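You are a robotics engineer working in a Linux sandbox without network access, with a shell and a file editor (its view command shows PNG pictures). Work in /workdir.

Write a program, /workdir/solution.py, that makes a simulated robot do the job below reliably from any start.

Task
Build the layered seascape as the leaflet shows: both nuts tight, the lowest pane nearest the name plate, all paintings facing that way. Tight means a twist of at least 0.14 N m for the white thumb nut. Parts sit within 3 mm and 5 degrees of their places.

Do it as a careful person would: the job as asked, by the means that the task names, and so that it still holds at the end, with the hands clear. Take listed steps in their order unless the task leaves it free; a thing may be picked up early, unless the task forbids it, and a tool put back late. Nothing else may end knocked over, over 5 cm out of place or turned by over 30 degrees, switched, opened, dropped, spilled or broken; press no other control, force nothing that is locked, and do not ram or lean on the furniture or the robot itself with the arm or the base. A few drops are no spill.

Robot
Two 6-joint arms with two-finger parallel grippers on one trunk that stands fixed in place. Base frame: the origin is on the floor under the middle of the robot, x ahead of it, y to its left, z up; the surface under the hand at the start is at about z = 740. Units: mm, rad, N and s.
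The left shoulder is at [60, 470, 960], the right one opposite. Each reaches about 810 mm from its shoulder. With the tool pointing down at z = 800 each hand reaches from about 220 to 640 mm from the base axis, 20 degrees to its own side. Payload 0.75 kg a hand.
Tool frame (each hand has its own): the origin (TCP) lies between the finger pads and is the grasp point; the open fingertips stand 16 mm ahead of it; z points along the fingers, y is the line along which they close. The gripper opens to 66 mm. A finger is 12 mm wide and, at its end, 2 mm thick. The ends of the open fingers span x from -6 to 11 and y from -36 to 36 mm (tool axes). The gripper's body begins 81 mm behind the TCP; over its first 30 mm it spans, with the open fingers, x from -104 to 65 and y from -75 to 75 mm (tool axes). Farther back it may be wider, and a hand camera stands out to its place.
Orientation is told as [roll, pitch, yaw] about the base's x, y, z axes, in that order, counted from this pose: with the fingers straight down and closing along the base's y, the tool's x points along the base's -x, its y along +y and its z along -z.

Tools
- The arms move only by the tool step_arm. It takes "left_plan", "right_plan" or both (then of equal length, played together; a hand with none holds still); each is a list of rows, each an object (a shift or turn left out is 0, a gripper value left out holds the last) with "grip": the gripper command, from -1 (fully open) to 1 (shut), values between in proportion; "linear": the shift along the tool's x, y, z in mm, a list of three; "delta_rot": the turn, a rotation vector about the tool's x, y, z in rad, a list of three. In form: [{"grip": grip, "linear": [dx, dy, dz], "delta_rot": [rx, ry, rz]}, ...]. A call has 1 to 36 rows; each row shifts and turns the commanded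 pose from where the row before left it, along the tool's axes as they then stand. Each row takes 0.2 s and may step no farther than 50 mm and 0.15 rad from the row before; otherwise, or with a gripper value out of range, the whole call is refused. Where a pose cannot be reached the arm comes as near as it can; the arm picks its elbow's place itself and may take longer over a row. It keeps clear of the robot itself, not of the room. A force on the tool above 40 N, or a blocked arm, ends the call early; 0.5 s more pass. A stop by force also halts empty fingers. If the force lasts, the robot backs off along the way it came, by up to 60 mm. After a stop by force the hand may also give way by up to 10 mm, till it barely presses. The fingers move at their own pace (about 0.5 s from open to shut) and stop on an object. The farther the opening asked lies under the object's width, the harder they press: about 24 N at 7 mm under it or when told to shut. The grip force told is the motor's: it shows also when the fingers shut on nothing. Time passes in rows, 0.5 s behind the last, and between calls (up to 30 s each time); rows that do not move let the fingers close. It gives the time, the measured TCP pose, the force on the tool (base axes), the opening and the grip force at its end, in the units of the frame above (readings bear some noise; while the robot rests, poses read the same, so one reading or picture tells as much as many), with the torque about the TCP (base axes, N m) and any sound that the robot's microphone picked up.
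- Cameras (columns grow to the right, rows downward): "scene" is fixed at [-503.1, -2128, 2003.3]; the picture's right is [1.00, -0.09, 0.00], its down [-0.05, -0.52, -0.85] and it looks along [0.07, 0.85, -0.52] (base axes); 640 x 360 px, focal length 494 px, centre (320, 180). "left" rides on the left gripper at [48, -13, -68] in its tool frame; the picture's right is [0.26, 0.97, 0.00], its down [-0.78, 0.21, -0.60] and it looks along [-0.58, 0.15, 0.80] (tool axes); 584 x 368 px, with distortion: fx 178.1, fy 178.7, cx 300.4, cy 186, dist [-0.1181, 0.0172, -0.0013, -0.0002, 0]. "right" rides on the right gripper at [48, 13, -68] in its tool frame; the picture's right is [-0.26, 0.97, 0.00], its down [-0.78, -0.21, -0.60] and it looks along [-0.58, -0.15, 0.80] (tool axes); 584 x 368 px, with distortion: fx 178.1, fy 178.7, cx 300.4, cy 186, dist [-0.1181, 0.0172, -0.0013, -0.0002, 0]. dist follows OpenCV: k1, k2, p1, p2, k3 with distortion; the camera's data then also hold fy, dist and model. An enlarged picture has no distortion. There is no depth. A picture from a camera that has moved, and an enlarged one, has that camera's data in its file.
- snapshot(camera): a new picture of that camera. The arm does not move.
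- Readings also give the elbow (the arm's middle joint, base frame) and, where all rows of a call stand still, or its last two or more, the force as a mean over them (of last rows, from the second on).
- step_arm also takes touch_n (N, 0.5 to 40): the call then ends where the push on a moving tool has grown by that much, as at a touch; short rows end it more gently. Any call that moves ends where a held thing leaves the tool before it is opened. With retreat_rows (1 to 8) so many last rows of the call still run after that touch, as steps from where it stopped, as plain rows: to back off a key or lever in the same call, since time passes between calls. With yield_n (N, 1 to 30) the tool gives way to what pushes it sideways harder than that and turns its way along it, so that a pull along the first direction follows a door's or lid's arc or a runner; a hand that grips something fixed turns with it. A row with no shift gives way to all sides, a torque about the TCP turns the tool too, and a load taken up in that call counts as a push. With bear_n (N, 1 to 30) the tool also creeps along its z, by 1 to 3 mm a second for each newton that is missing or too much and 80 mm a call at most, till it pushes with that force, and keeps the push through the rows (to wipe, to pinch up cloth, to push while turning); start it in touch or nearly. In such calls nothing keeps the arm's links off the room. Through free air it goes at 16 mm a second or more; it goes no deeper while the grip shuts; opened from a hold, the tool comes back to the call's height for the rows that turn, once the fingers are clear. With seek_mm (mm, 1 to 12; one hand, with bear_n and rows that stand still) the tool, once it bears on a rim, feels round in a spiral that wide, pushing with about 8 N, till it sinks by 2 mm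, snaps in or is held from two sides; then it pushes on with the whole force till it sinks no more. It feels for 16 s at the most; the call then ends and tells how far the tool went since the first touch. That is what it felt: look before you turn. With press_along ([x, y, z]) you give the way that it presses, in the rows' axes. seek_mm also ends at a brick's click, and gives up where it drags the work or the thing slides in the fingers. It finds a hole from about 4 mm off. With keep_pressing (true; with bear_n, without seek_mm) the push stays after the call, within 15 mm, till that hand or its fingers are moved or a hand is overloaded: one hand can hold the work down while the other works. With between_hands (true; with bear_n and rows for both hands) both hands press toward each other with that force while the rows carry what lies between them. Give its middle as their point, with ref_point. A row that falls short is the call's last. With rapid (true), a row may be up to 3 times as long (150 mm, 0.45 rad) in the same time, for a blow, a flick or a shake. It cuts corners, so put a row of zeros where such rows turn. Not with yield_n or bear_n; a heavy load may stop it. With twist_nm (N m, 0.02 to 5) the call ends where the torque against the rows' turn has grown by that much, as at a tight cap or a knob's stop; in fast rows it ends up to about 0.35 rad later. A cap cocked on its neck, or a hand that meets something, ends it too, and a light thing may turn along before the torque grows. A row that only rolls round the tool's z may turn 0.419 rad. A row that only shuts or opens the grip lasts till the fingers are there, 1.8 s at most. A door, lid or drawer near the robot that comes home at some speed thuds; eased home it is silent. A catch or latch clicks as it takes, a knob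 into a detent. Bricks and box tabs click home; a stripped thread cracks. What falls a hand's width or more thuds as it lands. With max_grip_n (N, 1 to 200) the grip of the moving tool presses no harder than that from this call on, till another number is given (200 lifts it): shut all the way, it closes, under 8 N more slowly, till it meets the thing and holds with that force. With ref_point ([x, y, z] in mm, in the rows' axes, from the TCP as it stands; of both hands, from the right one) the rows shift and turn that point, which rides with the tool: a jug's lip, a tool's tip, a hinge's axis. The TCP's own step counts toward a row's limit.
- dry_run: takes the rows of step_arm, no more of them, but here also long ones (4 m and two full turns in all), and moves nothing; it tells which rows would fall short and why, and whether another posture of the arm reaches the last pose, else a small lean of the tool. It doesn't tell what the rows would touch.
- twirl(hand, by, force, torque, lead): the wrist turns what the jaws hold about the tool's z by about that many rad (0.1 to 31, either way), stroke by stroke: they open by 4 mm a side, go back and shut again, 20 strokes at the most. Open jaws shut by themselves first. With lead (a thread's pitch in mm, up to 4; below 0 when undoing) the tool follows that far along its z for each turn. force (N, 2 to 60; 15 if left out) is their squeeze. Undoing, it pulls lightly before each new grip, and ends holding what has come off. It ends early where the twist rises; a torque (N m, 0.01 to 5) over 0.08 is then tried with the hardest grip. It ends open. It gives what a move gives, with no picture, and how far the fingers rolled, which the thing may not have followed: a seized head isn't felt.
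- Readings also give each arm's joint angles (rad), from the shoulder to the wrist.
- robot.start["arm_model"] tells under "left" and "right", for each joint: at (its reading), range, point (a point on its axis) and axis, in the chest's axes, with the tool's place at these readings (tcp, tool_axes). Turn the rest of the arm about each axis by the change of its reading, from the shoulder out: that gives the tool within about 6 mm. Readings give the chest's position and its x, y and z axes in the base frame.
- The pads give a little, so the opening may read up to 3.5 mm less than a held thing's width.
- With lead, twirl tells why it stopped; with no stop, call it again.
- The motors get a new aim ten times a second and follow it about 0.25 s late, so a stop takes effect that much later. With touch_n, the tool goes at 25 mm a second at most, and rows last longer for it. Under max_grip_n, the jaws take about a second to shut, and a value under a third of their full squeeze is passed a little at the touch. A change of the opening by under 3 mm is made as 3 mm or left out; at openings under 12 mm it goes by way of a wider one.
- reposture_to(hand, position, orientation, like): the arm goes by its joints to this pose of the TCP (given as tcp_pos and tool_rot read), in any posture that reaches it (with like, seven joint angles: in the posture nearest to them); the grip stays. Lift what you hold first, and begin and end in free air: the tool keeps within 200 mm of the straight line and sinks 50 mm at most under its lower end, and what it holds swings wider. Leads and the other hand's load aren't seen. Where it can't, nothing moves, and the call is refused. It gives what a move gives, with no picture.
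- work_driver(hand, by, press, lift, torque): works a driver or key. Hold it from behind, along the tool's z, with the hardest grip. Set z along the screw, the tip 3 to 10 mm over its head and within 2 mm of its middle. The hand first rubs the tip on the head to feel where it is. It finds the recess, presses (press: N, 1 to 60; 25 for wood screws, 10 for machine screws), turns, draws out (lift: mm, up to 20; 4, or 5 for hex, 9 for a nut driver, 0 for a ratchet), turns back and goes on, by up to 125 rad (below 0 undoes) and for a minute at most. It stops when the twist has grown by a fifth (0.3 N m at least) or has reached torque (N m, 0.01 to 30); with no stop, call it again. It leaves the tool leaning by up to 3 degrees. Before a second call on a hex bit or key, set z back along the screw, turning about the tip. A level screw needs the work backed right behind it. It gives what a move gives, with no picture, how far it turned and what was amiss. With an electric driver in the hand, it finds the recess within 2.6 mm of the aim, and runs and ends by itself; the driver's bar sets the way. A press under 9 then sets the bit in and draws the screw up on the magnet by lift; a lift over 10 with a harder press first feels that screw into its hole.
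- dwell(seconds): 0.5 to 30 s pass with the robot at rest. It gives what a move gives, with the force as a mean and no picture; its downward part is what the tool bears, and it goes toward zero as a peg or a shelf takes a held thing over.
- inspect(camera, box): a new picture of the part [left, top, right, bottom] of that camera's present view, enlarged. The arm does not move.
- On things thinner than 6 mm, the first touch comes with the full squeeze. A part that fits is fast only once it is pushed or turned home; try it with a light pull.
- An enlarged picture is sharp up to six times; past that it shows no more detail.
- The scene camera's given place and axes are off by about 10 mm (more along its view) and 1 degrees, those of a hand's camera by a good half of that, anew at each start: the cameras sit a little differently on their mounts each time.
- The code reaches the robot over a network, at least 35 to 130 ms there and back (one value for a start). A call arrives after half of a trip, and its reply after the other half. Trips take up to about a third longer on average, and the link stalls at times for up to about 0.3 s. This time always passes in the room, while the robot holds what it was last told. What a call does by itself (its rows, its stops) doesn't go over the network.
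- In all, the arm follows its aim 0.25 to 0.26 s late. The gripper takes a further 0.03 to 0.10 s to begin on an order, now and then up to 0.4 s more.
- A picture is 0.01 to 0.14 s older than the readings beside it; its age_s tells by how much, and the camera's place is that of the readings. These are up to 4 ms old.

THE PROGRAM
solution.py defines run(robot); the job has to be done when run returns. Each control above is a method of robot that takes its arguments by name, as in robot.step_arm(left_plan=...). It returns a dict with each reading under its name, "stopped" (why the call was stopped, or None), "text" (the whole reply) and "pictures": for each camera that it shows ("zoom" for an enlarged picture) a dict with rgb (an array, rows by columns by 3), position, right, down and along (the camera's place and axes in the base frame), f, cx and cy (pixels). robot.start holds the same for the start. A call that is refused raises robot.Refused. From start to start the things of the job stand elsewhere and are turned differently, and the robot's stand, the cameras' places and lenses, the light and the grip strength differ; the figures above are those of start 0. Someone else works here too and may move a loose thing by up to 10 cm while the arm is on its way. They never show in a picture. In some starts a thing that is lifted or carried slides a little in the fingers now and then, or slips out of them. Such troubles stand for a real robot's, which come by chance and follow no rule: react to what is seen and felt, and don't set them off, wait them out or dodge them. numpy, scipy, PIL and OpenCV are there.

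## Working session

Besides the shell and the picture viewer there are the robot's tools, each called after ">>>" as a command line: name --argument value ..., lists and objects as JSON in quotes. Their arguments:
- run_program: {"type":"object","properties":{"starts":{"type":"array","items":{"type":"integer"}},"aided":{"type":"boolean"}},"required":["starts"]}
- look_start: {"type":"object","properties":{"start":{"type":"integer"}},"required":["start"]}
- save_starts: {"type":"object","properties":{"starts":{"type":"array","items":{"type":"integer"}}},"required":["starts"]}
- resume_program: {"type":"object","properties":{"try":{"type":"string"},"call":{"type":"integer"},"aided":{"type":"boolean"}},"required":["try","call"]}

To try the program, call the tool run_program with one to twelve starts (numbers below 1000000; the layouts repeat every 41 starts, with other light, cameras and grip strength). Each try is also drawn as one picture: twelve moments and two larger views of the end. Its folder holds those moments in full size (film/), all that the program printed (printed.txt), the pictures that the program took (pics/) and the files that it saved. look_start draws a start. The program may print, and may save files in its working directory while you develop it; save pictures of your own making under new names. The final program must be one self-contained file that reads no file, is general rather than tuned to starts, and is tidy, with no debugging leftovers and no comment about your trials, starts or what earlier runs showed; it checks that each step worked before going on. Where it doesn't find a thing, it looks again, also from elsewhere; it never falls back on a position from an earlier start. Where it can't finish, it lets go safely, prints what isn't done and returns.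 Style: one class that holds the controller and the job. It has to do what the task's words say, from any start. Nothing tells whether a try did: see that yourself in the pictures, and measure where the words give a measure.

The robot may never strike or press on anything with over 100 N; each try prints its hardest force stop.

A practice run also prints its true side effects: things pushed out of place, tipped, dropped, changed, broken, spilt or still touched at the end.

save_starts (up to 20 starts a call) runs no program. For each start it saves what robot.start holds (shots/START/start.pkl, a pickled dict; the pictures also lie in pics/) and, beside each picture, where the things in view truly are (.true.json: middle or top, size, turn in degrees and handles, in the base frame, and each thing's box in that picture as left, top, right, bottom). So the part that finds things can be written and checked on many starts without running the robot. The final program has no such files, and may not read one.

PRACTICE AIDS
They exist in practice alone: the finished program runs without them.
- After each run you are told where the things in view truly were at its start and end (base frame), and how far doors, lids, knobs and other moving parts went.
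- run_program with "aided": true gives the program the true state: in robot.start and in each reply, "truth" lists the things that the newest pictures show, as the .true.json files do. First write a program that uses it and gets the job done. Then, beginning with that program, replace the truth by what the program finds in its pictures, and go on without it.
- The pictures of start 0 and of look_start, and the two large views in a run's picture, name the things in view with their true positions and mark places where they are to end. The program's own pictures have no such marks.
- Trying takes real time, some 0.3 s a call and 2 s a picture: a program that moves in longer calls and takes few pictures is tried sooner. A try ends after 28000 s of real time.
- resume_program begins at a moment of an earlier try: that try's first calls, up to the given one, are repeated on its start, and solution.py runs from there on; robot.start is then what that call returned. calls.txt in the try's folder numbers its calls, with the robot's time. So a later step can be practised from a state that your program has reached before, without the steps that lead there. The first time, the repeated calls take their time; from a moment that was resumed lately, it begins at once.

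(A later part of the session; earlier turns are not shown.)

```bash
cd /workdir && cat src/f_plan.py src/d_motion.py
```

```text
    # ------------------------------------------------------------ planning

    def effort(self, hand, M):
        """How awkward a pose is for the arm; infinite where it can't be reached."""
        q, length = backward(hand, M) - self.state[self.arms[hand].block[ZEROS]], stretch(hand, M)
        spare = np.minimum(q - JOINT_LOW, JOINT_HIGH - q).min(-1)
        cost = (np.maximum(length - 560, 0) / 20) ** 2 + (np.maximum(0.3 - spare, 0) / 0.17) ** 2
        for tool in self.arms[hand].failed:
            cost = cost + 5 * np.exp(-(((M - tool) / [0.4, 0.4, 0.4, 50]) ** 2).sum((-2, -1)))
        return np.where((length < REACH + 4) & (spare > 0) & (M[..., 0, 3] > 215), cost, np.inf)

    def efforts(self, hand, thing, poses):
        """How awkward each grasp of the thing is at each of these poses."""
        upward = (poses[:, None, 2:3] @ thing.grasps)[:, :, 0]
        steep, level = (0.5, 0.3) if thing.kind == "nut" else (0.3, 1)
        usable = np.nonzero((upward[..., 2] < -steep) & (abs(upward[..., 1]) < level))
        tools, pinch = poses[usable[0]] @ thing.grasps[usable[1]], carry(thing.grasps, PINCH)
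        costs = np.full(upward.shape[:2], np.inf)
        costs[usable] = (np.maximum(self.effort(hand, tools), self.effort(hand, move(HOVER * Z) @ tools))
                         + (np.arccos(np.minimum(-tools[:, 2, 2], 1)) / 0.8) ** 2
                         + 20 * abs(tools[:, 2, 1]) - 0.5 * tools[:, 2, 0])
        return costs + (norm(pinch[:, :2], axis=1) / 30) ** 2 + (pinch[:, 2] - pinch[:, 2].min()) / 3

    def stance(self, thing):
        """The thing's pose, not below the ground. A pane that leans in its slot counts as upright."""
        M = self.frame(thing)
        if thing.kind == "pane" and isinstance(thing.carrier, Record):
            return M @ move(6 * Z) @ spin(X, -np.arctan2(M[2, 1], M[2, 2])) @ move(-6 * Z)
        if thing.kind == "pane":
            corners = carry(M, thing.shape.corners)
            return move((np.minimum(self.ground(corners), FLOOR) - corners[:, 2]).max(initial=0) * Z) @ M
        return M

    def hindrance(self, thing, tool, points):
        """The cost of what stands round a grasp, and the opening for it: where room is short, the fingers open less."""
        tools, best = move(np.outer([0, 15, HOVER], Z)) @ tool, (np.inf, None)
        for spread in (2 * SPREAD,) * (thing.kind == "pane") + (SPREAD, SPREAD / 2):
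            cost = cramp(self.clearance(tools, thing.width + spread, points).min())
            if cost < best[0]:
                best = cost, thing.width + spread
            if cost == 0:
                break
        return best

    def plan(self, thing, goals=None, extra=0, skip=()):
        """The best hand, grasp, opening and goal to take the thing, and in one go to one of these poses, if any."""
        start = self.stance(thing)
        costs = {hand: self.efforts(hand, thing, start[None]) + extra
                 + (0 if goals is None else self.efforts(hand, thing, goals)) for hand in SIDE if hand != thing.carrier}
        here = self.around(OTHER[thing.carrier]) if isinstance(thing.carrier, str) else self.obstacles(*skip)
        there, best = self.obstacles(thing, *skip), Record(cost=np.inf)
        for least, hand, number in sorted((least, hand, number) for hand in costs
                                          for number, least in enumerate(costs[hand].min(0))):
            if least >= best.cost:
                break
            grasp = thing.grasps[number]
            hindrance, opening = self.hindrance(thing, start @ grasp, here)
            cost = costs[hand][:, number] + hindrance
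            for goal in np.argsort(cost)[:40]:
                if cost[goal] < best.cost and goals is not None:
                    tools = move(np.outer([10, 25, 45], Z)) @ goals[goal] @ grasp
                    cost[goal] += cramp(self.clearance(tools, thing.width + SPREAD, there).min())
                if cost[goal] < best.cost:
                    best = Record(hand=hand, grasp=grasp, opening=opening, goal=goal, cost=cost[goal])
        return best

    def onward(self, thing, poses, goals, extra=0, hands=SIDE):
        """For each pose, the least effort of taking the thing from there to one of the goals."""
        return np.min([(self.efforts(hand, thing, poses) + (self.efforts(hand, thing, goals) + extra).min(0)).min(1)
                       for hand in hands], axis=0)

    def free_places(self, thing, avoid):
        """Poses on the felt where the thing can stand or a fallen nut can lie, and how much room it has at each."""
        def spread(rests, step):
            x, y = (a.ravel() for a in np.meshgrid(np.arange(-250, 50, step), np.arange(-340, 341, step)))
            return (flat(x, y, 0, 0)[:, None] @ rests.reshape(-1, 4, 4)).reshape(-1, 4, 4)
        local = spread(spin(Z, np.arange(0, 2 * pi, pi / 2 if thing.kind == "nut" else pi / 6)), 40)
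        if thing.kind == "nut" and self.frame(thing)[2, 2] < 0.5:
            sides = lying(thing.shape, 1) @ spin(Z, np.arange(3) * pi / 3)
            local = np.vstack([local, spread(spin(Z, np.arange(8) * pi / 4)[:, None] @ sides, 68),
                               spread(spin(Z, np.arange(4) * pi / 2) @ lying(thing.shape, 2), 68)])
        local = local[(abs(carry(local, thing.shape.corners)[..., :2]) < [268, 372]).all((1, 2))]
        poses = self.frame(self.board) @ local
        outline = carry(poses, np.unique(cloud(thing.shape.corners, 12) * [1, 1, 0], axis=0))[..., :2]
        room = KDTree(np.vstack([self.obstacles(thing), avoid])[:, :2]).query(outline)[0].min(1)
        return poses[room > 20], room[room > 20]

    def relay(self, thing, goals, extra, avoid):
        """A plan that takes the thing to a free place, from where it is easily taken on to one of the goals."""
        poses, room = self.free_places(thing, avoid)
        far = 150 - 120 * poses[:, 2, 2] + norm((poses - goals[0])[:, :2, 3], axis=1) / 20
        extra = np.minimum(extra, 100)
        later = np.minimum(self.onward(thing, poses, goals, extra), far) + (30 / room) ** 2
        for _ in range(10):
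            plan = self.plan(thing, poses, later[:, None])
            if plan.cost == np.inf:
                break
            plan.place = poses[plan.goal]
            rest, thing.pose = thing.pose, plan.place
            hindered = min(self.plan(thing, goals, extra).cost, far[plan.goal]) - later[plan.goal]
            thing.pose = rest
            if hindered < 1.5:
                break
            later[norm((poses - plan.place)[:, :3, 3], axis=1) < 1] += hindered
        return plan

    def scoop_way(self, pane, grasp, slope):
        """Tool poses: beside a lying pane, with the lower finger under its side, and raising that to this slope."""
        M = self.stance(pane)
        side = 60 * np.sign(grasp[0, 3]) * X
        rise = max(slope - np.arcsin(M[2, :3] @ side / 60), 0) * np.sign(side[0] * M[2, 1])
        raised = M @ move(-side) @ spin(Z, np.linspace(0, rise, 4)) @ move(side)
        edge, tool = carry(raised, side), raised[-1] @ grasp
        under = edge[0] + (SCOOP_OPENING - pane.width) / 2 * np.sign(tool[2, 1]) * tool[:3, 1]
        return move(np.vstack([under + M[:3, :3] @ (0.4 * side), under, edge[2:]]) - edge[-1]) @ tool

    def plan_scoop(self, pane, seat):
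        """The best hand, grasp and slope to take up a lying pane, and where to offer it to the other hand."""
        x, y, z, yaw, tilt = (a.ravel() for a in np.meshgrid((330, 380), (-50, 0, 50), (930, 980),
                                                             radians((-120, -90, -60, 60, 90, 120)), (-0.5, 0, 0.5)))
        meetings, options = flat(x, y, yaw, z) @ spin(Y, tilt), []
        for hand in SIDE:
            taking = self.onward(pane, meetings, seat[None], hands=[OTHER[hand]])
            for grasp in side_grasps(pane.shape.corners[:, 2].max()):
                later = taking + self.effort(hand, meetings @ grasp) + np.maximum(1000 - (meetings @ grasp @ move(-200 * Z))[:, 2, 3], 0) / 50
                off_centre = abs(carry(grasp, PINCH) - pane.shape.middle) @ (0.5, 0, 0.03)
                for slope in radians((38, 48, 58)) if later.min() < np.inf else ():
                    way = self.scoop_way(pane, grasp, slope)
                    cost = self.effort(hand, way).max() + later.min() + off_centre + 3 * slope
                    options.append(Record(cost=cost, hand=hand, grasp=grasp, slope=slope, way=way, meeting=meetings[later.argmin()]))
        points, best = self.obstacles(pane), Record(cost=np.inf)
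        for option in sorted(options, key=lambda option: option.cost):
            if option.cost < best.cost:
                gap = self.clearance(np.vstack([move([HOVER * Z]) @ option.way[0], option.way]), SCOOP_OPENING, points).min()
                option.cost += cramp(gap) if gap > 2.5 else np.inf
                best = min(best, option, key=lambda option: option.cost)
        return best

    def way_home(self):
        """The base's poses from now till the hands reach its studs and slots from above."""
        def places(front, side):
            x, y = (a.ravel() for a in np.meshgrid(np.arange(front, -65, 15), np.arange(-side, side + 1, 15)))
            poses = np.vstack([way[-1:], self.frame(self.board) @ flat(x, y, 0, 0)])
            return poses, norm((poses - way[-1])[:, :2, 3], axis=1) / 100 + 1.5 * (np.arange(len(poses)) > 0)

        def spinning(thing, at):
            return np.min([(self.efforts(hand, thing, at) + upright_only(thing)).min(1) for hand in SIDE], axis=0)

        way = [self.base.pose]
        if abs(wrap(yaw_of(way[0]) - yaw_of(self.frame(self.board)))) > 0.35:
            poses, cost = places(-150, 60)
            way.append(poses[1 + np.argmin((cost + spinning(self.base, poses))[1:])])
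        poses, cost = places(-178, 75)
        for nut, side in zip(self.nuts, (1, -1)):
            cost += 2 * np.minimum(spinning(nut, poses @ nut_seats(side)[0]), 60)
        for number, pane in enumerate(self.panes):
            if pane.carrier is not self.base:
                cost += 0.5 * np.minimum(self.onward(pane, poses @ pane_seat(number), self.frame(pane)[None]), 60)
        return way + [poses[np.argmin(cost)]]

    # ------------------------------------------------------------ motion

    def lag(self, hand, q, way):
        """How far the aim must lead each joint, against its weight and its friction."""
        weight, trim = weight_torques(hand, q), self.arms[hand].trim
        friction = JOINT_FRICTION + 0.00155 * abs(weight) * [0, 1, 0, 0, 0, 0]
        return weight * JOINT_GIVE + way * friction + (trim[0] * (1 - way) + trim[1] * (1 + way)) / 2

    def aim_for(self, hand, q, way):
        return np.clip(q + self.lag(hand, q, way), AIM_LOW, AIM_HIGH)

    def sync(self, hand):
        """Sets the aim outright, in free air; rows only tell how it changes."""
        arm = self.arms[hand]
        aim = self.aim_for(hand, arm.q, 0)
        M = forward(hand, aim) @ DOWN
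        try:
            reply = self.call("reposture_to", hand=hand, position=M[:3, 3].tolist(),
                              orientation=Rotation.from_matrix(M[:3, :3]).as_euler("xyz").tolist(),
                              like=list(self.reply[hand + "_joint angles"]))
        except self.robot.Refused:
            return
        arm.aim, arm.way, arm.synced = aim, np.zeros(6), not reply["stopped"]

    def play(self, hand, rows, aim):
        """Plays rows that end at this aim. False after a stop or a shortfall, which leave the arm where it is."""
        arm = self.arms[hand]
        arm.aim = aim
        for first in range(0, len(rows), 36):
            reply = self.call("step_arm", **{hand + "_plan": rows[first:first + 36]})
            short = "out of reach" in reply["text"]
            if short:
                arm.failed.append(forward(hand, aim))
            if short or reply["stopped"]:
                arm.aim, arm.way, arm.synced = self.aim_for(hand, arm.q, 0), np.zeros(6), False
            for name, each in self.arms.items():
                if each.held is not None and not self.holding(name, each.held):
                    raise LookupError(f"the {each.held.name} has left the fingers")
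            if short or reply["stopped"]:
                return False
        return True

    def drive(self, hand, path, pace=1.0, free=True, grip=None, swings=None):
        """Moves through these joint readings. In free air, learns from where the arm comes to rest.

        swings are turns of the wrist's joints that are laid over the last stretch.
        """
        arm = self.arms[hand]
        q, aims = arm.q, [arm.aim]
        for target in path:
            way = np.where(abs(target - q) > WORTH_TURNING, np.sign(target - q), arm.way)
            if (way != arm.way)[1:3].any():
                aims.append(self.aim_for(hand, q, way))
            aims.append(self.aim_for(hand, target, way))
            q, arm.way = target, way
        if swings is not None:
            arm.way[3:] = 0
            shares = np.minimum(np.linspace(0.1, 1.3, len(swings)), 1)[:, None]
            aims[-1:] = (aims[-2] + shares * (self.aim_for(hand, q, arm.way) - aims[-2])
                         + swings + np.sign(swings.round(4)) * JOINT_FRICTION)
        rows = [row for a, b in itertools.pairwise(aims) for row in rows_between(hand, a, b, pace)]
        if grip is not None:
            rows[0]["grip"] = grip
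        arrived = self.play(hand, rows + [{}], aims[-1])
        if arrived and free:
            learnt = np.where([arm.way <= 0, arm.way > 0], 0.3, 0.1) * np.clip(q - arm.q, -0.02, 0.02)
            arm.trim = np.clip(arm.trim + learnt, -0.02, 0.02)
        return arrived

    def glide(self, hand, poses, **options):
        """Moves the tool through these poses, straight from each to the next."""
        path = np.vstack([line(a, b) for a, b in itertools.pairwise([self.tool(hand), *poses])])
        return self.drive(hand, self.joints(hand, path), **options)

    def lower(self, hand, goal, sway=(0, 0)):
        """A short step that may meet something; false if the tool stays above the goal.

        The wrist meanwhile sways the held thing in shrinking loops, so far along and across itself.
        """
        if any(sway):
            wrist, thing = carry(goal, -200 * Z), goal @ self.arms[hand].held.pose
            angles = np.arange(18) * pi / 2
            loops = np.c_[np.cos(angles), np.sin(angles)] * sway * np.r_[np.linspace(1.1, 0.3, 17), 0][:, None]
            lever = thing[:3, 3] - wrist
            turns = np.cross(lever, loops @ thing[:3, :2].T) / (lever @ lever)
            swings = backward(hand, pose(turns, wrist) @ move(-wrist) @ goal) - backward(hand, goal)
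            arrived = self.drive(hand, self.joints(hand, goal[None]), free=False, swings=swings)
        else:
            arrived = self.glide(hand, [goal], pace=0.3, free=False)
        return arrived and (self.tool(hand) - goal)[2, 3] < 3.5

    def obstacles(self, *skip):
        """Points on all things that stand on the table or the base, but these."""
        return np.vstack([np.empty((0, 3))] + [
            carry(self.frame(thing), thing.shape.cloud) for thing in self.things
            if self.known(thing) and not isinstance(thing.carrier, str) and not any(thing is s for s in skip)])

    def around(self, hand):
        """Points on everything that this hand must not touch on its way."""
        other = self.arms[OTHER[hand]]
        load = [] if other.held is None else [carry(other.held.pose, other.held.shape.cloud)]
        return np.vstack([self.obstacles(), carry(self.tool(OTHER[hand]), np.vstack([HAND_CLOUD] + load))])

    def ground(self, points):
        """Height of the felt, the table or the robot's stand under these points, or of what may lie far out."""
        if not self.known(self.board):
            return FLOOR + 130 + 0 * points[..., 0]
        beyond = (abs(carry(inv(self.frame(self.board)), points)[..., :2]) - [275, 380]).max(-1)
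        table = np.where(beyond < 0, FLOOR, TABLE + np.clip((beyond - 40) / 5, 0, 60))
        return np.where(points[..., 0] < 182, 862, table)

    def clearance(self, tools, opening, points, load=None):
        """Least gap round a hand at each of these poses; load holds the corners of what it carries."""
        solids = hand_solids(opening) + ([] if load is None else [load])
        corners = carry(tools, np.vstack(solids))
        gaps = (corners[..., 2] - self.ground(corners)).min(1) + 5
        hulls = [planes_of(corners).astype(np.float32) for corners in solids]
        for number, tool in enumerate(tools):
            local = carry(inv(tool), points).astype(np.float32)
            local = local[(abs(local[:, :2]) < 160).all(1) & (local[:, 2] < 170)]
            for planes in hulls:
                gaps[number] = (planes[:, :3] @ local.T + planes[:, 3:]).max(0).min(initial=gaps[number])
        return gaps

    def travel(self, hand, goal, grip=None):
        """Goes to a pose in free air, over whatever is in the way."""
        if not self.arms[hand].synced:
            self.sync(hand)
        held = self.arms[hand].held
        load = None if held is None else carry(held.pose, held.shape.corners)
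        opening = self.opening(hand) if grip is None else max(self.opening(hand), 33 * (1 - grip))
        start, points, best = self.tool(hand), self.around(hand), (-np.inf, None)
        for rise in (None, 0, 25, 50, 80, 110, 150, 200):
            if rise is None:
                path = self.joints(hand, np.array([goal]))
            else:
                top = max(start[2, 3], goal[2, 3]) + rise
                up, down = (within_reach(hand, move((top - M[2, 3]) * Z) @ M) for M in (start, goal))
                path = self.joints(hand, np.vstack([line(start, up, 60), [down], line(down, goal, 60)]))
            dense = np.vstack([np.linspace(a, b, 2 + int(abs(b - a).max() / 0.04))
                               for a, b in itertools.pairwise([self.arms[hand].q, *path])])
            gaps = self.clearance(self.tool(hand, dense), opening, points, load)
            moved = np.r_[0, np.cumsum(norm(np.diff(self.tool(hand, dense)[:, :3, 3], axis=0), axis=1))]
            wanted = np.minimum(18, np.minimum(gaps[0] + 0.1 * moved, gaps[-1] + 0.1 * (moved[-1] - moved)) - 2)
            if (gaps - wanted).min() > best[0]:
                best = (gaps - wanted).min(), path
            if best[0] >= 0:
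                break
        return self.drive(hand, best[1], pace=1.0 if held is None else 0.8, grip=grip)

    def withdraw(self, hand):
        """Takes the hand out of the other one's way."""
        rest = flat(300, 330 * SIDE[hand], 0, 1000) @ DOWN
        if norm(self.tool(hand)[:3, 3] - rest[:3, 3]) > 30:
            self.travel(hand, rest)

    def grip(self, hand, opening):
        """Sets the opening; 0 is the full squeeze."""
        self.play(hand, [{"grip": grip_for(opening)}], self.arms[hand].aim)

    def roll(self, hand, goal, opening=None, pace=1.0):
        """Turns the last joint alone to this roll. Before a new opening, the other joints are set at rest."""
        arm = self.arms[hand]
        aim, rows = arm.aim, []
        if opening is not None:
            aim, arm.way = self.aim_for(hand, arm.q, 0), np.zeros(6)
            rows = rows_between(hand, arm.aim, aim) + [{"grip": grip_for(opening)}]
        angle = goal + SIDE[hand] * aim[5]
        count = int(abs(angle) / 0.41 / pace) + 1
        rows += [{"delta_rot": [0, 0, angle / count]}] * count
        return self.play(hand, rows, np.r_[aim[:5], -SIDE[hand] * goal])

    def roll_at(self, hand, M):
        """How far the last joint is rolled with the tool at M."""
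        return -SIDE[hand] * self.joints(hand, M)[5]

    def twist_felt(self, hand):
        """The torque against a clockwise roll."""
        return -reading_pose(self.reply, hand)[:3, 2] @ self.reply[hand + "_moment"]

    def wound_back(self, hand, M):
        """The turn about the upright that leaves a tool at M a full stroke to roll."""
        return spin(Z, STROKE + self.roll_at(hand, M))

    def lookout(self, target, distance, toward, points):
        """An empty hand and a pose, clear of the points, from which its camera sees the target about that way."""
        leans = radians([[x, y, 0] for x in range(-60, 61, 12) for y in range(-60, 61, 12) if np.hypot(x, y) < 65])
        turns = (pose(leans)[:, None] @ spin(Z, np.arange(12) * pi / 6) @ DOWN).reshape(-1, 4, 4)
        turns, ranges = np.tile(turns, (3, 1, 1)), np.repeat([1, 1.3, 1.7], len(turns))
        rays = carry(turns, CLEAR_RAY)
        eyes = target - distance * ranges[:, None] * rays
        blocked = np.zeros(len(eyes), bool)
        for thing in filter(self.known, self.things):
            back = inv(self.frame(thing))
            blocked |= hidden(thing.shape.outer, carry(back, target), carry(back, eyes)) & ~hidden(
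                thing.shape.outer, carry(back, target), carry(back, target - rays))
        options = []
        for hand, arm in self.arms.items():
            tools = move(eyes - carry(turns, arm.wide.mount[:3, 3])) @ turns
            cost = (self.effort(hand, tools) + 0.4 * norm(backward(hand, tools) - arm.q, axis=1) + 3 * ranges
                    + 6 * norm(rays - toward / norm(toward), axis=1) + np.where(blocked, np.inf, 0))
            for batch in np.argsort(cost)[:600].reshape(-1, 20) if arm.held is None else ():
                free = batch[np.isfinite(cost[batch]) & (self.clearance(tools[batch], 66, points) > 20)]
                if len(free):
                    options.append((cost[free[0]], hand, tools[free[0]]))
                    break
        return min(options, key=lambda option: option[0])[1:] if options else None

    def view_from(self, target, distance, toward=-Z, points=None):
        """Takes the camera of an empty hand to where it sees this point, and gives its picture."""
        found = self.lookout(target, distance, toward, self.obstacles())
        if found is None:
            return None
        hand, tool = found
        self.make_room(hand, tool)
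        self.travel(hand, tool, grip=-1)
        return self.photograph(hand, points)

    def make_room(self, hand, tool):
        """Withdraws the other hand if it is empty and near this one's way."""
        gap = min(SIDE[hand] * (M - self.tool(OTHER[hand]))[1, 3] for M in (tool, self.tool(hand)))
        if gap < 300 and self.arms[OTHER[hand]].held is None:
            self.withdraw(OTHER[hand])
```

```bash
cd /workdir && cat src/c_core.py
```

```text
# Prior spread of an arm's errors: joint zeros, sag, shoulder, camera mount, lens, passing slack.
ARM_SPREAD = np.r_[[0.025] * 3, [0.035] * 2, 0.05, 0.002, 0.003, 0.02, 0.02, 0.004, 0.004, 2.0,
                   [0.01] * 3, 4.0, 4.0, 9.0, 0.01, 0.01, 0.01, 0.0012, 0.0015, 0.0015, [0.003] * 3]
ZEROS, SAG, ROOT, MOUNT, LENS, SLACK = (slice(a, b) for a, b in itertools.pairwise((0, 6, 10, 13, 19, 22, 28)))

# What no single fit is trusted beyond: turn, shift, lens (as variances).
FIT_FLOOR = np.array([0.0015] * 3 + [0.15] * 3 + [0.001] * 3) ** 2


def resting(M, shift, yaw, tilt=0.003):
    """Covariance of the pose of a thing that lies on something level, or with a greater tilt, on anything."""
    return spread_about(inv(move(M[:3, 3])) @ M, [tilt, tilt, yaw, shift, shift, 80 * tilt])


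def spread_about(M, deviations):
    """Covariance of a thing's pose M, from deviations about the axes of the frame that M is given in."""
    change = adjoint(inv(M)) * deviations
    return change @ change.T


IN_HOLDER = np.diag([0.003, 0.003, 0.005, 2.0, 0.5, 0.3]) ** 2
LEANING = spread_about(move(-6 * Z), [0.04, 0, 0, 0, 0, 0])             # of a pane in a slot
IN_SEAT = np.diag([0.004, 0.003, 0.004, 0.4, 0.4, 0.2]) ** 2
ASKEW = np.diag([0.04, 0.03, 0.01, 1.0, 1.0, 2.0]) ** 2    # of a thing that may have missed its seat
SLIP = np.array([0.003, 0.03, 0.003, 2.0, 0.15, 2.0])      # of a held thing, about the tool's axes

# Where the left hand looks from: x, y, z, and in degrees its yaw and its lean ahead and outward.
SURVEY = ((310, 320, 1000, 0, 0, 0), (330, 200, 960, 70, 10, -20), (320, 120, 990, 20, 12, 0),
          (400, 130, 1000, -90, 0, 0), (440, 110, 980, -30, 25, -15), (600, 280, 1010, -90, 18, 0),
          (480, 330, 1010, -20, 5, 0))


HOVER = 35.0                                # the hand looks from this far over a grasp
SPREAD = 16.0                               # the jaws open this much wider than a thing
SCOOP_OPENING = 38.0                        # of the jaws, as one finger slips under a lying pane
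STROKE = 2.75                               # the wrist rolls this far to either side
NUT_TWIST = 0.14                            # N m
FREE_RUN = 36.0                             # a nut surely turns this far before it meets the rail

LEANS = np.arange(-56, 57, 8)               # of the tool in a grasp, in degrees

BAR_SEATS = flat(0, 0, np.array([0, pi]), CHANNEL_FLOOR)


def rail_seat(side):
    return flat(0, side * (PIN_Y - RAIL_HOLE_Y), (1 - side) * pi / 2, DECK)


def nut_seats(side):
    return flat(0, side * PIN_Y, np.arange(6) * pi / 3, DECK + RAIL_HEIGHT)


def pane_seat(number):
    return flat((number - 3) * PITCH, 0, -pi / 2, DECK + NOTCH_FLOOR)


# Ways into the seats. A row holds roll and pitch in degrees, the shift, the height of the lowest corner,
# and how far the wrist sways the part along and across itself. A tilted part enters with one corner,
# well inside, and then moves over to the walls beside that corner.
BAR_WAY = ((10, 2.5, -2, 2, 12, 0, 0), (10, 2.5, -2, 2, 6.3, 0, 0), (10, 2.5, 1, -1, 6.3, 0, 0),
           (2, 0.5, 0.7, -0.7, 4.5, 0, 0), (0, 0, 0, 0, 2.5, 0, 0))
RAIL_WAY = tuple((0, 0, 0, 0, height, 0, 0) for height in (37, 28, 17, 8)) + ((0, 0, 0, 1, 0, 0, 0),)
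NUT_WAY = ((0, 0, 0, 0, 11, 0, 0), (0, 0, 0, 0, 7, 0, 0), (0, 0, 0, 0, 3.8, 0, 0), (0, 0, 0, 0, 3.8, 3, 3))
PANE_WAY = ((0, 6, -4.5, 0, 21, 0, 0), (0, 6, -4.5, 0, 10, 1, 4), (0, 6, 3, 0, 10, 0, 0),
            (0, 0, 2.5, 0, 9, 1.5, 4), (0, 0, 0.5, 0, 1, 0, 0))
BETWEEN_NUTS_WAY = ((0, 6, -4.5, 0, 39, 0, 0), (0, 6, -4.5, 0, 28, 0, 0), (0, 6, 3.5, 0, 28, 0, 0),
                    (0, 3, 3, 0, 21, 0, 0), (0, 3, 2, 0, 10, 1, 4), (0, 0, 0.5, 0, 6, 1.5, 4), (0, 0, 0, 0, 1, 0, 0))


def ways_in(thing):
    """The thing's poses on its way in, in the frame of its seat: one way for each corner that may lead."""
    steps = np.array([np.array(thing.way)[:, :5] * (y, x, x, y, 1) for x in (1, -1) for y in (1, -1)])
    turns = pose(radians(steps[..., :3]) * [1, 1, 0])
    return move(steps[..., 2:] - carry(turns, thing.shape.corners)[..., 2:].min(-2) * Z) @ turns


def cramp(gap):
    """The cost of so little room round a hand."""
    return 0.6 * max(7 - gap, 0) + 3 * max(4 - gap, 0) if gap > -2 else np.inf


def upright_only(thing):
    """Rules out the grasps that can't spin the thing about its axis."""
    distance = np.where(thing.grasps[:, 2, 2] < -0.999, norm(thing.grasps[:, :3, 3], axis=1), np.inf)
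    return np.where(distance < distance.min() + 1, 0, np.inf)


class SeascapeBuilder:
    """Controller and job."""

    def __init__(self, robot):
        self.robot = robot
        self.reply = robot.start
        self.state = np.zeros(2 * len(ARM_SPREAD))
        self.cov = np.diag(np.tile(ARM_SPREAD, 2) ** 2)
        self.things = []
        self.arms = {}
        for number, hand in enumerate(SIDE):
            q = backward(hand, reading_pose(self.reply, hand))
            self.arms[hand] = Record(block=np.arange(len(ARM_SPREAD)) + number * len(ARM_SPREAD),
                                     q=q, slack_at=q, aim=q, way=np.zeros(6), trim=np.zeros((2, 6)),
                                     synced=False, held=None, failed=[])
        for hand, arm in self.arms.items():
            arm.wide = self.view_of(hand, robot.start["pictures"][hand])
        from_below = np.outer((1, -1), np.arange(75, 151, 15))
        both_ways, all_round = (0, pi), np.arange(24) * pi / 12
        self.base = self.add("base", base_model(), least_size=25, least_share=0.6, width=22,
                             grasps=grasps((-40, -20, 0, 20, 40), DECK + 9, both_ways, LEANS[2:-2]))
        self.board = self.add("board", board_model(), least_size=25, least_share=0.5)
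        self.leaflet = self.add("leaflet", leaflet_model())
        self.bar = self.add("light bar", bar_model(), least_size=12, least_share=0.6, feature=whiteness, width=22,
                            grasps=grasps((-40, -20, 0, 20, 40), 14.5, both_ways, LEANS), way=BAR_WAY, short=7.3)
        self.rails = [self.add("rail", rail_model(), least_size=15, least_share=0.52, feature=brownness, width=33.5,
                               grasps=grasps((-55, -33, -11, 11, 33, 55), (16, 23), both_ways, LEANS), way=RAIL_WAY, short=5.5)
                      for _ in range(2)]
        self.nuts = [self.add("nut", nut_model(), least_size=4, least_share=0.55, feature=whiteness, width=20.7,
                              grasps=np.vstack([grasps(0, (11, 15, 19.5), all_round, LEANS), grasps(0, 11, all_round, from_below)]),
                              way=NUT_WAY, short=10.5) for _ in range(2)]
        self.panes = [self.add(name + " pane", pane_model(height, *painting), least_size=15, least_share=0.5, width=5,
                               grasps=grasps((-20, -10, 0, 10, 20), height - 11, both_ways, LEANS),
                               way=BETWEEN_NUTS_WAY if name == "boat" else PANE_WAY, short=5.5)
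                      for name, (height, *painting) in PANES.items()]

    # ------------------------------------------------------------ estimation

    def bend(self, hand, q, errors):
        """How far the joints truly are from their readings."""
        sag = np.zeros(errors.shape[:-1] + (6,))
        sag[..., 1:5] = errors[..., SAG]
        return errors[..., ZEROS] + errors[..., SLACK] + sag * weight_torques(hand, q)

    def root(self, hand, errors):
        lean = errors[..., ROOT]
        return pose(lean * [1, 1, 0], shoulder(hand) + lean * Z) @ move(-shoulder(hand))

    def tool(self, hand, q=None, state=None):
        """Where the tool truly is at these joint readings."""
        arm = self.arms[hand]
        q = arm.q if q is None else q
        errors = (self.state if state is None else state)[..., arm.block]
        return self.root(hand, errors) @ forward(hand, q + self.bend(hand, q, errors))

    def joints(self, hand, M):
        """The joint readings at which the tool truly is at M."""
        errors = self.state[self.arms[hand].block]
        q = backward(hand, inv(self.root(hand, errors)) @ M)
        return q - self.bend(hand, q, errors)

    def camera(self, view, state=None):
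        state = self.state if state is None else state
        mount = untwist(state[..., self.arms[view.hand].block[MOUNT]])
        return self.tool(view.hand, view.q, state) @ view.mount @ mount

    def lens(self, view, state=None):
        return (self.state if state is None else state)[..., self.arms[view.hand].block[LENS]]

    def frame(self, carrier, state=None):
        """The pose of a hand or a thing; with None, of the room."""
        state = self.state if state is None else state
        if carrier is None:
            return np.eye(4)
        if isinstance(carrier, str):
            return self.tool(carrier, state=state)
        return self.frame(carrier.carrier, state) @ carrier.pose @ untwist(state[..., carrier.block])

    def add(self, name, shape, **more):
        """A new thing, not yet found."""
        size = len(self.state)
        self.state, self.cov = np.pad(self.state, (0, 6)), np.pad(self.cov, (0, 6))
        thing = Record(name=name, kind=name.split()[-1], shape=shape, block=np.arange(size, size + 6),
                       carrier=None, pose=None, **more)
        self.things.append(thing)
        return thing

    def known(self, thing):
        return thing.pose is not None and (not isinstance(thing.carrier, Record) or self.known(thing.carrier))

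    def put(self, thing, carrier, M, spread):
        """Forgets where the thing was: it is at M in its carrier's frame."""
        thing.carrier, thing.pose = carrier, M
        self.cov[thing.block] = self.cov[:, thing.block] = 0
        self.doubt(thing, spread)

    def doubt(self, thing, spread):
        self.cov[np.ix_(thing.block, thing.block)] += spread

    def expect(self, view, place, about=None):
        """The pose in the camera's frame, the lens, and their slopes over the state.

        place gives the pose in the room for a stack of states.
        """
        states = self.state + 1e-5 * np.eye(len(self.state) + 1)[:, 1:]
        M = inv(self.camera(view, states)) @ place(states)
        values = np.c_[twist(inv(M[0] if about is None else about) @ M), self.lens(view, states)]
        return M[0], values[0], (values[1:] - values[0]).T / 1e-5

    def blockers(self, view, thing):
        """What may hide the thing, in the camera's frame."""
        back = inv(self.camera(view))
        result = [(other.shape.outer, back @ self.frame(other))
                  for other in self.things if other is not thing and self.known(other)]
        return result + [(hulls, back @ self.tool(hand, q)) for hand, q, hulls in view.hands]

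    def sight(self, view, shape, place, blockers, more=0):
        """Fits a shape near where it is expected; more adds to the covariance of its pose."""
        self.attend(view.hand, view.q)
        M, values, slopes = self.expect(view, place)
        spread = slopes @ self.cov @ slopes.T + np.diag(FIT_FLOOR)
        spread[:6, :6] += more
        return fit_edges(view, shape, M, values[6:], spread, blockers)

    def absorb(self, view, place, fit):
        """Kalman update with a fit."""
        soften = inv(np.eye(9) + fit.information * FIT_FLOOR)
        information, push = soften @ fit.information, soften @ fit.push
        before = self.state
        for _ in range(2):
            _, values, slopes = self.expect(view, place, fit.pose)
            miss = values - np.r_[np.zeros(6), fit.lens] + slopes @ (before - self.state)
            gain = self.cov @ slopes.T @ inv(np.eye(9) + information @ slopes @ self.cov @ slopes.T)
            self.state = before + gain @ (push - information @ miss)
        self.cov -= gain @ information @ slopes @ self.cov
        self.cov = (self.cov + self.cov.T) / 2
        for thing in self.things:
            if thing.pose is not None:
                thing.pose = thing.pose @ untwist(self.state[thing.block])
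            self.state[thing.block] = 0

    def telling(self, view, thing, fit):
        """Whether a fit rests on enough of the thing. A pane must show its face, except to the hand that holds it."""
        if fit is None or fit.size < thing.least_size:
            return False
        ray = carry(fit.pose, thing.shape.middle)
        return thing.kind != "pane" or thing.carrier == view.hand or abs(ray @ fit.pose[:3, 1]) > 0.27 * norm(ray)

    def see(self, view, thing, motion=None):
        """Takes in what the picture tells of the thing. False if it isn't there, None if out of sight.

        motion is the covariance of a usual move since it was last seen; far less and far more are tried too.
        """
        def place(states):
            return self.frame(thing, states)
        blockers, options = self.blockers(view, thing), []
        for more, handicap in [(0, 0)] if motion is None else [(0.01 * motion, 0), (motion, 0.04), (16 * motion, 0.18)]:
            fit = self.sight(view, thing.shape, place, blockers, more)
            if self.telling(view, thing, fit):
                options.append((fit.share - 0.04 * max(fit.surprise - 3.5, 0), handicap, fit, more))
        if not options:
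            return None
        merit, handicap, fit, more = max(options, key=lambda option: option[0] - option[1])
        if merit - min(handicap, 0.08) < thing.least_share:
            return False
        self.doubt(thing, more)
        self.absorb(view, place, fit)
        return True

    def see_in(self, views, thing, motion):
        """Takes in pictures of a thing that may have moved before the first of them; true if one shows it."""
        seen = False
        for view in views:
            seen = self.see(view, thing, None if seen else motion) or seen
        return seen

    def see_fingers(self, *views):
        """The fingertips show how the camera sits on the hand."""
        def place(states, depth=0):
            return self.tool(view.hand, view.q, states) @ move(depth * view.mount[:3, 2])
        view = Record(**{**vars(views[-1]), "image": np.percentile([v.image for v in views], 70, 0)})
        shape = fingers_model(self.opening(view.hand))
        fits = [self.sight(view, shape, functools.partial(place, depth=depth), []) for depth in (0, -12, 12, -24, 24)]
        fits = [fit for fit in fits if fit is not None and fit.share > 0.6]
        if fits:
            self.absorb(view, place, max(fits, key=lambda fit: fit.share - 0.02 * fit.surprise))

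    def view_of(self, hand, picture):
        axes = np.eye(4)
        axes[:3] = np.array([picture[key] for key in ("right", "down", "along", "position")]).T
        hands = [(name, arm.q, [planes_of(corners) - [0, 0, 0, 1 if name == hand else 4]
                                for corners in hand_solids(self.opening(name))[:4 if name == hand else None]])
                 for name, arm in self.arms.items()]
        return Record(hand=hand, q=self.arms[hand].q, image=picture["rgb"].astype(np.float32), hands=hands,
                      mount=inv(reading_pose(self.reply, hand)) @ untwist(twist(axes)),
                      focal=np.array([picture["f"], picture.get("fy", picture["f"])]),
                      centre=np.array([picture["cx"], picture["cy"]]) - 0.5,
                      dist=picture.get("dist", np.zeros(5)))

    def opening(self, hand):
        return self.reply[hand + "_opening"]

    def attend(self, hand, q):
        """Makes the arm's slack that of this posture: it changes as the arm moves."""
        arm = self.arms[hand]
        travel = abs(q - arm.slack_at).max()
        if travel > 0.002:
            slack, kept = arm.block[SLACK], 0.95 * np.exp(-travel / 0.6)
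            self.state[slack] *= kept
            self.cov[slack] *= kept
            self.cov[:, slack] *= kept
            self.cov[slack, slack] += (1 - kept ** 2) * ARM_SPREAD[SLACK] ** 2
            arm.slack_at = q

    def call(self, control, **arguments):
        reply = getattr(self.robot, control)(**arguments)
        if "left_tcp_pos" in reply:
            self.reply = reply
            for hand, arm in self.arms.items():
                arm.q = backward(hand, reading_pose(reply, hand))
                self.attend(hand, arm.q)
        return reply

    def photograph(self, hand, points=None):
        """A new picture: of the whole view, or enlarged round these points of the room."""
        arm = self.arms[hand]
        if points is None:
            return self.view_of(hand, self.call("snapshot", camera=hand)["pictures"][hand])
        wide = Record(**{**vars(arm.wide), "q": arm.q})
        pixels = project(wide, carry(inv(self.camera(wide)), points), self.lens(wide))
        size = np.array(wide.image.shape[1::-1])
        low, high = np.clip(pixels.min(0) - 8, 0, size), np.clip(pixels.max(0) + 8, 0, size)
        half = size * np.clip(((high - low) / size).max(), 0.2, 1) / 2
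        middle = np.clip((low + high) / 2, half, size - half)
        part = [int(round(v)) for v in np.r_[middle - half, middle + half]]
        return self.view_of(hand, self.call("inspect", camera=hand, box=part)["pictures"]["zoom"])
```

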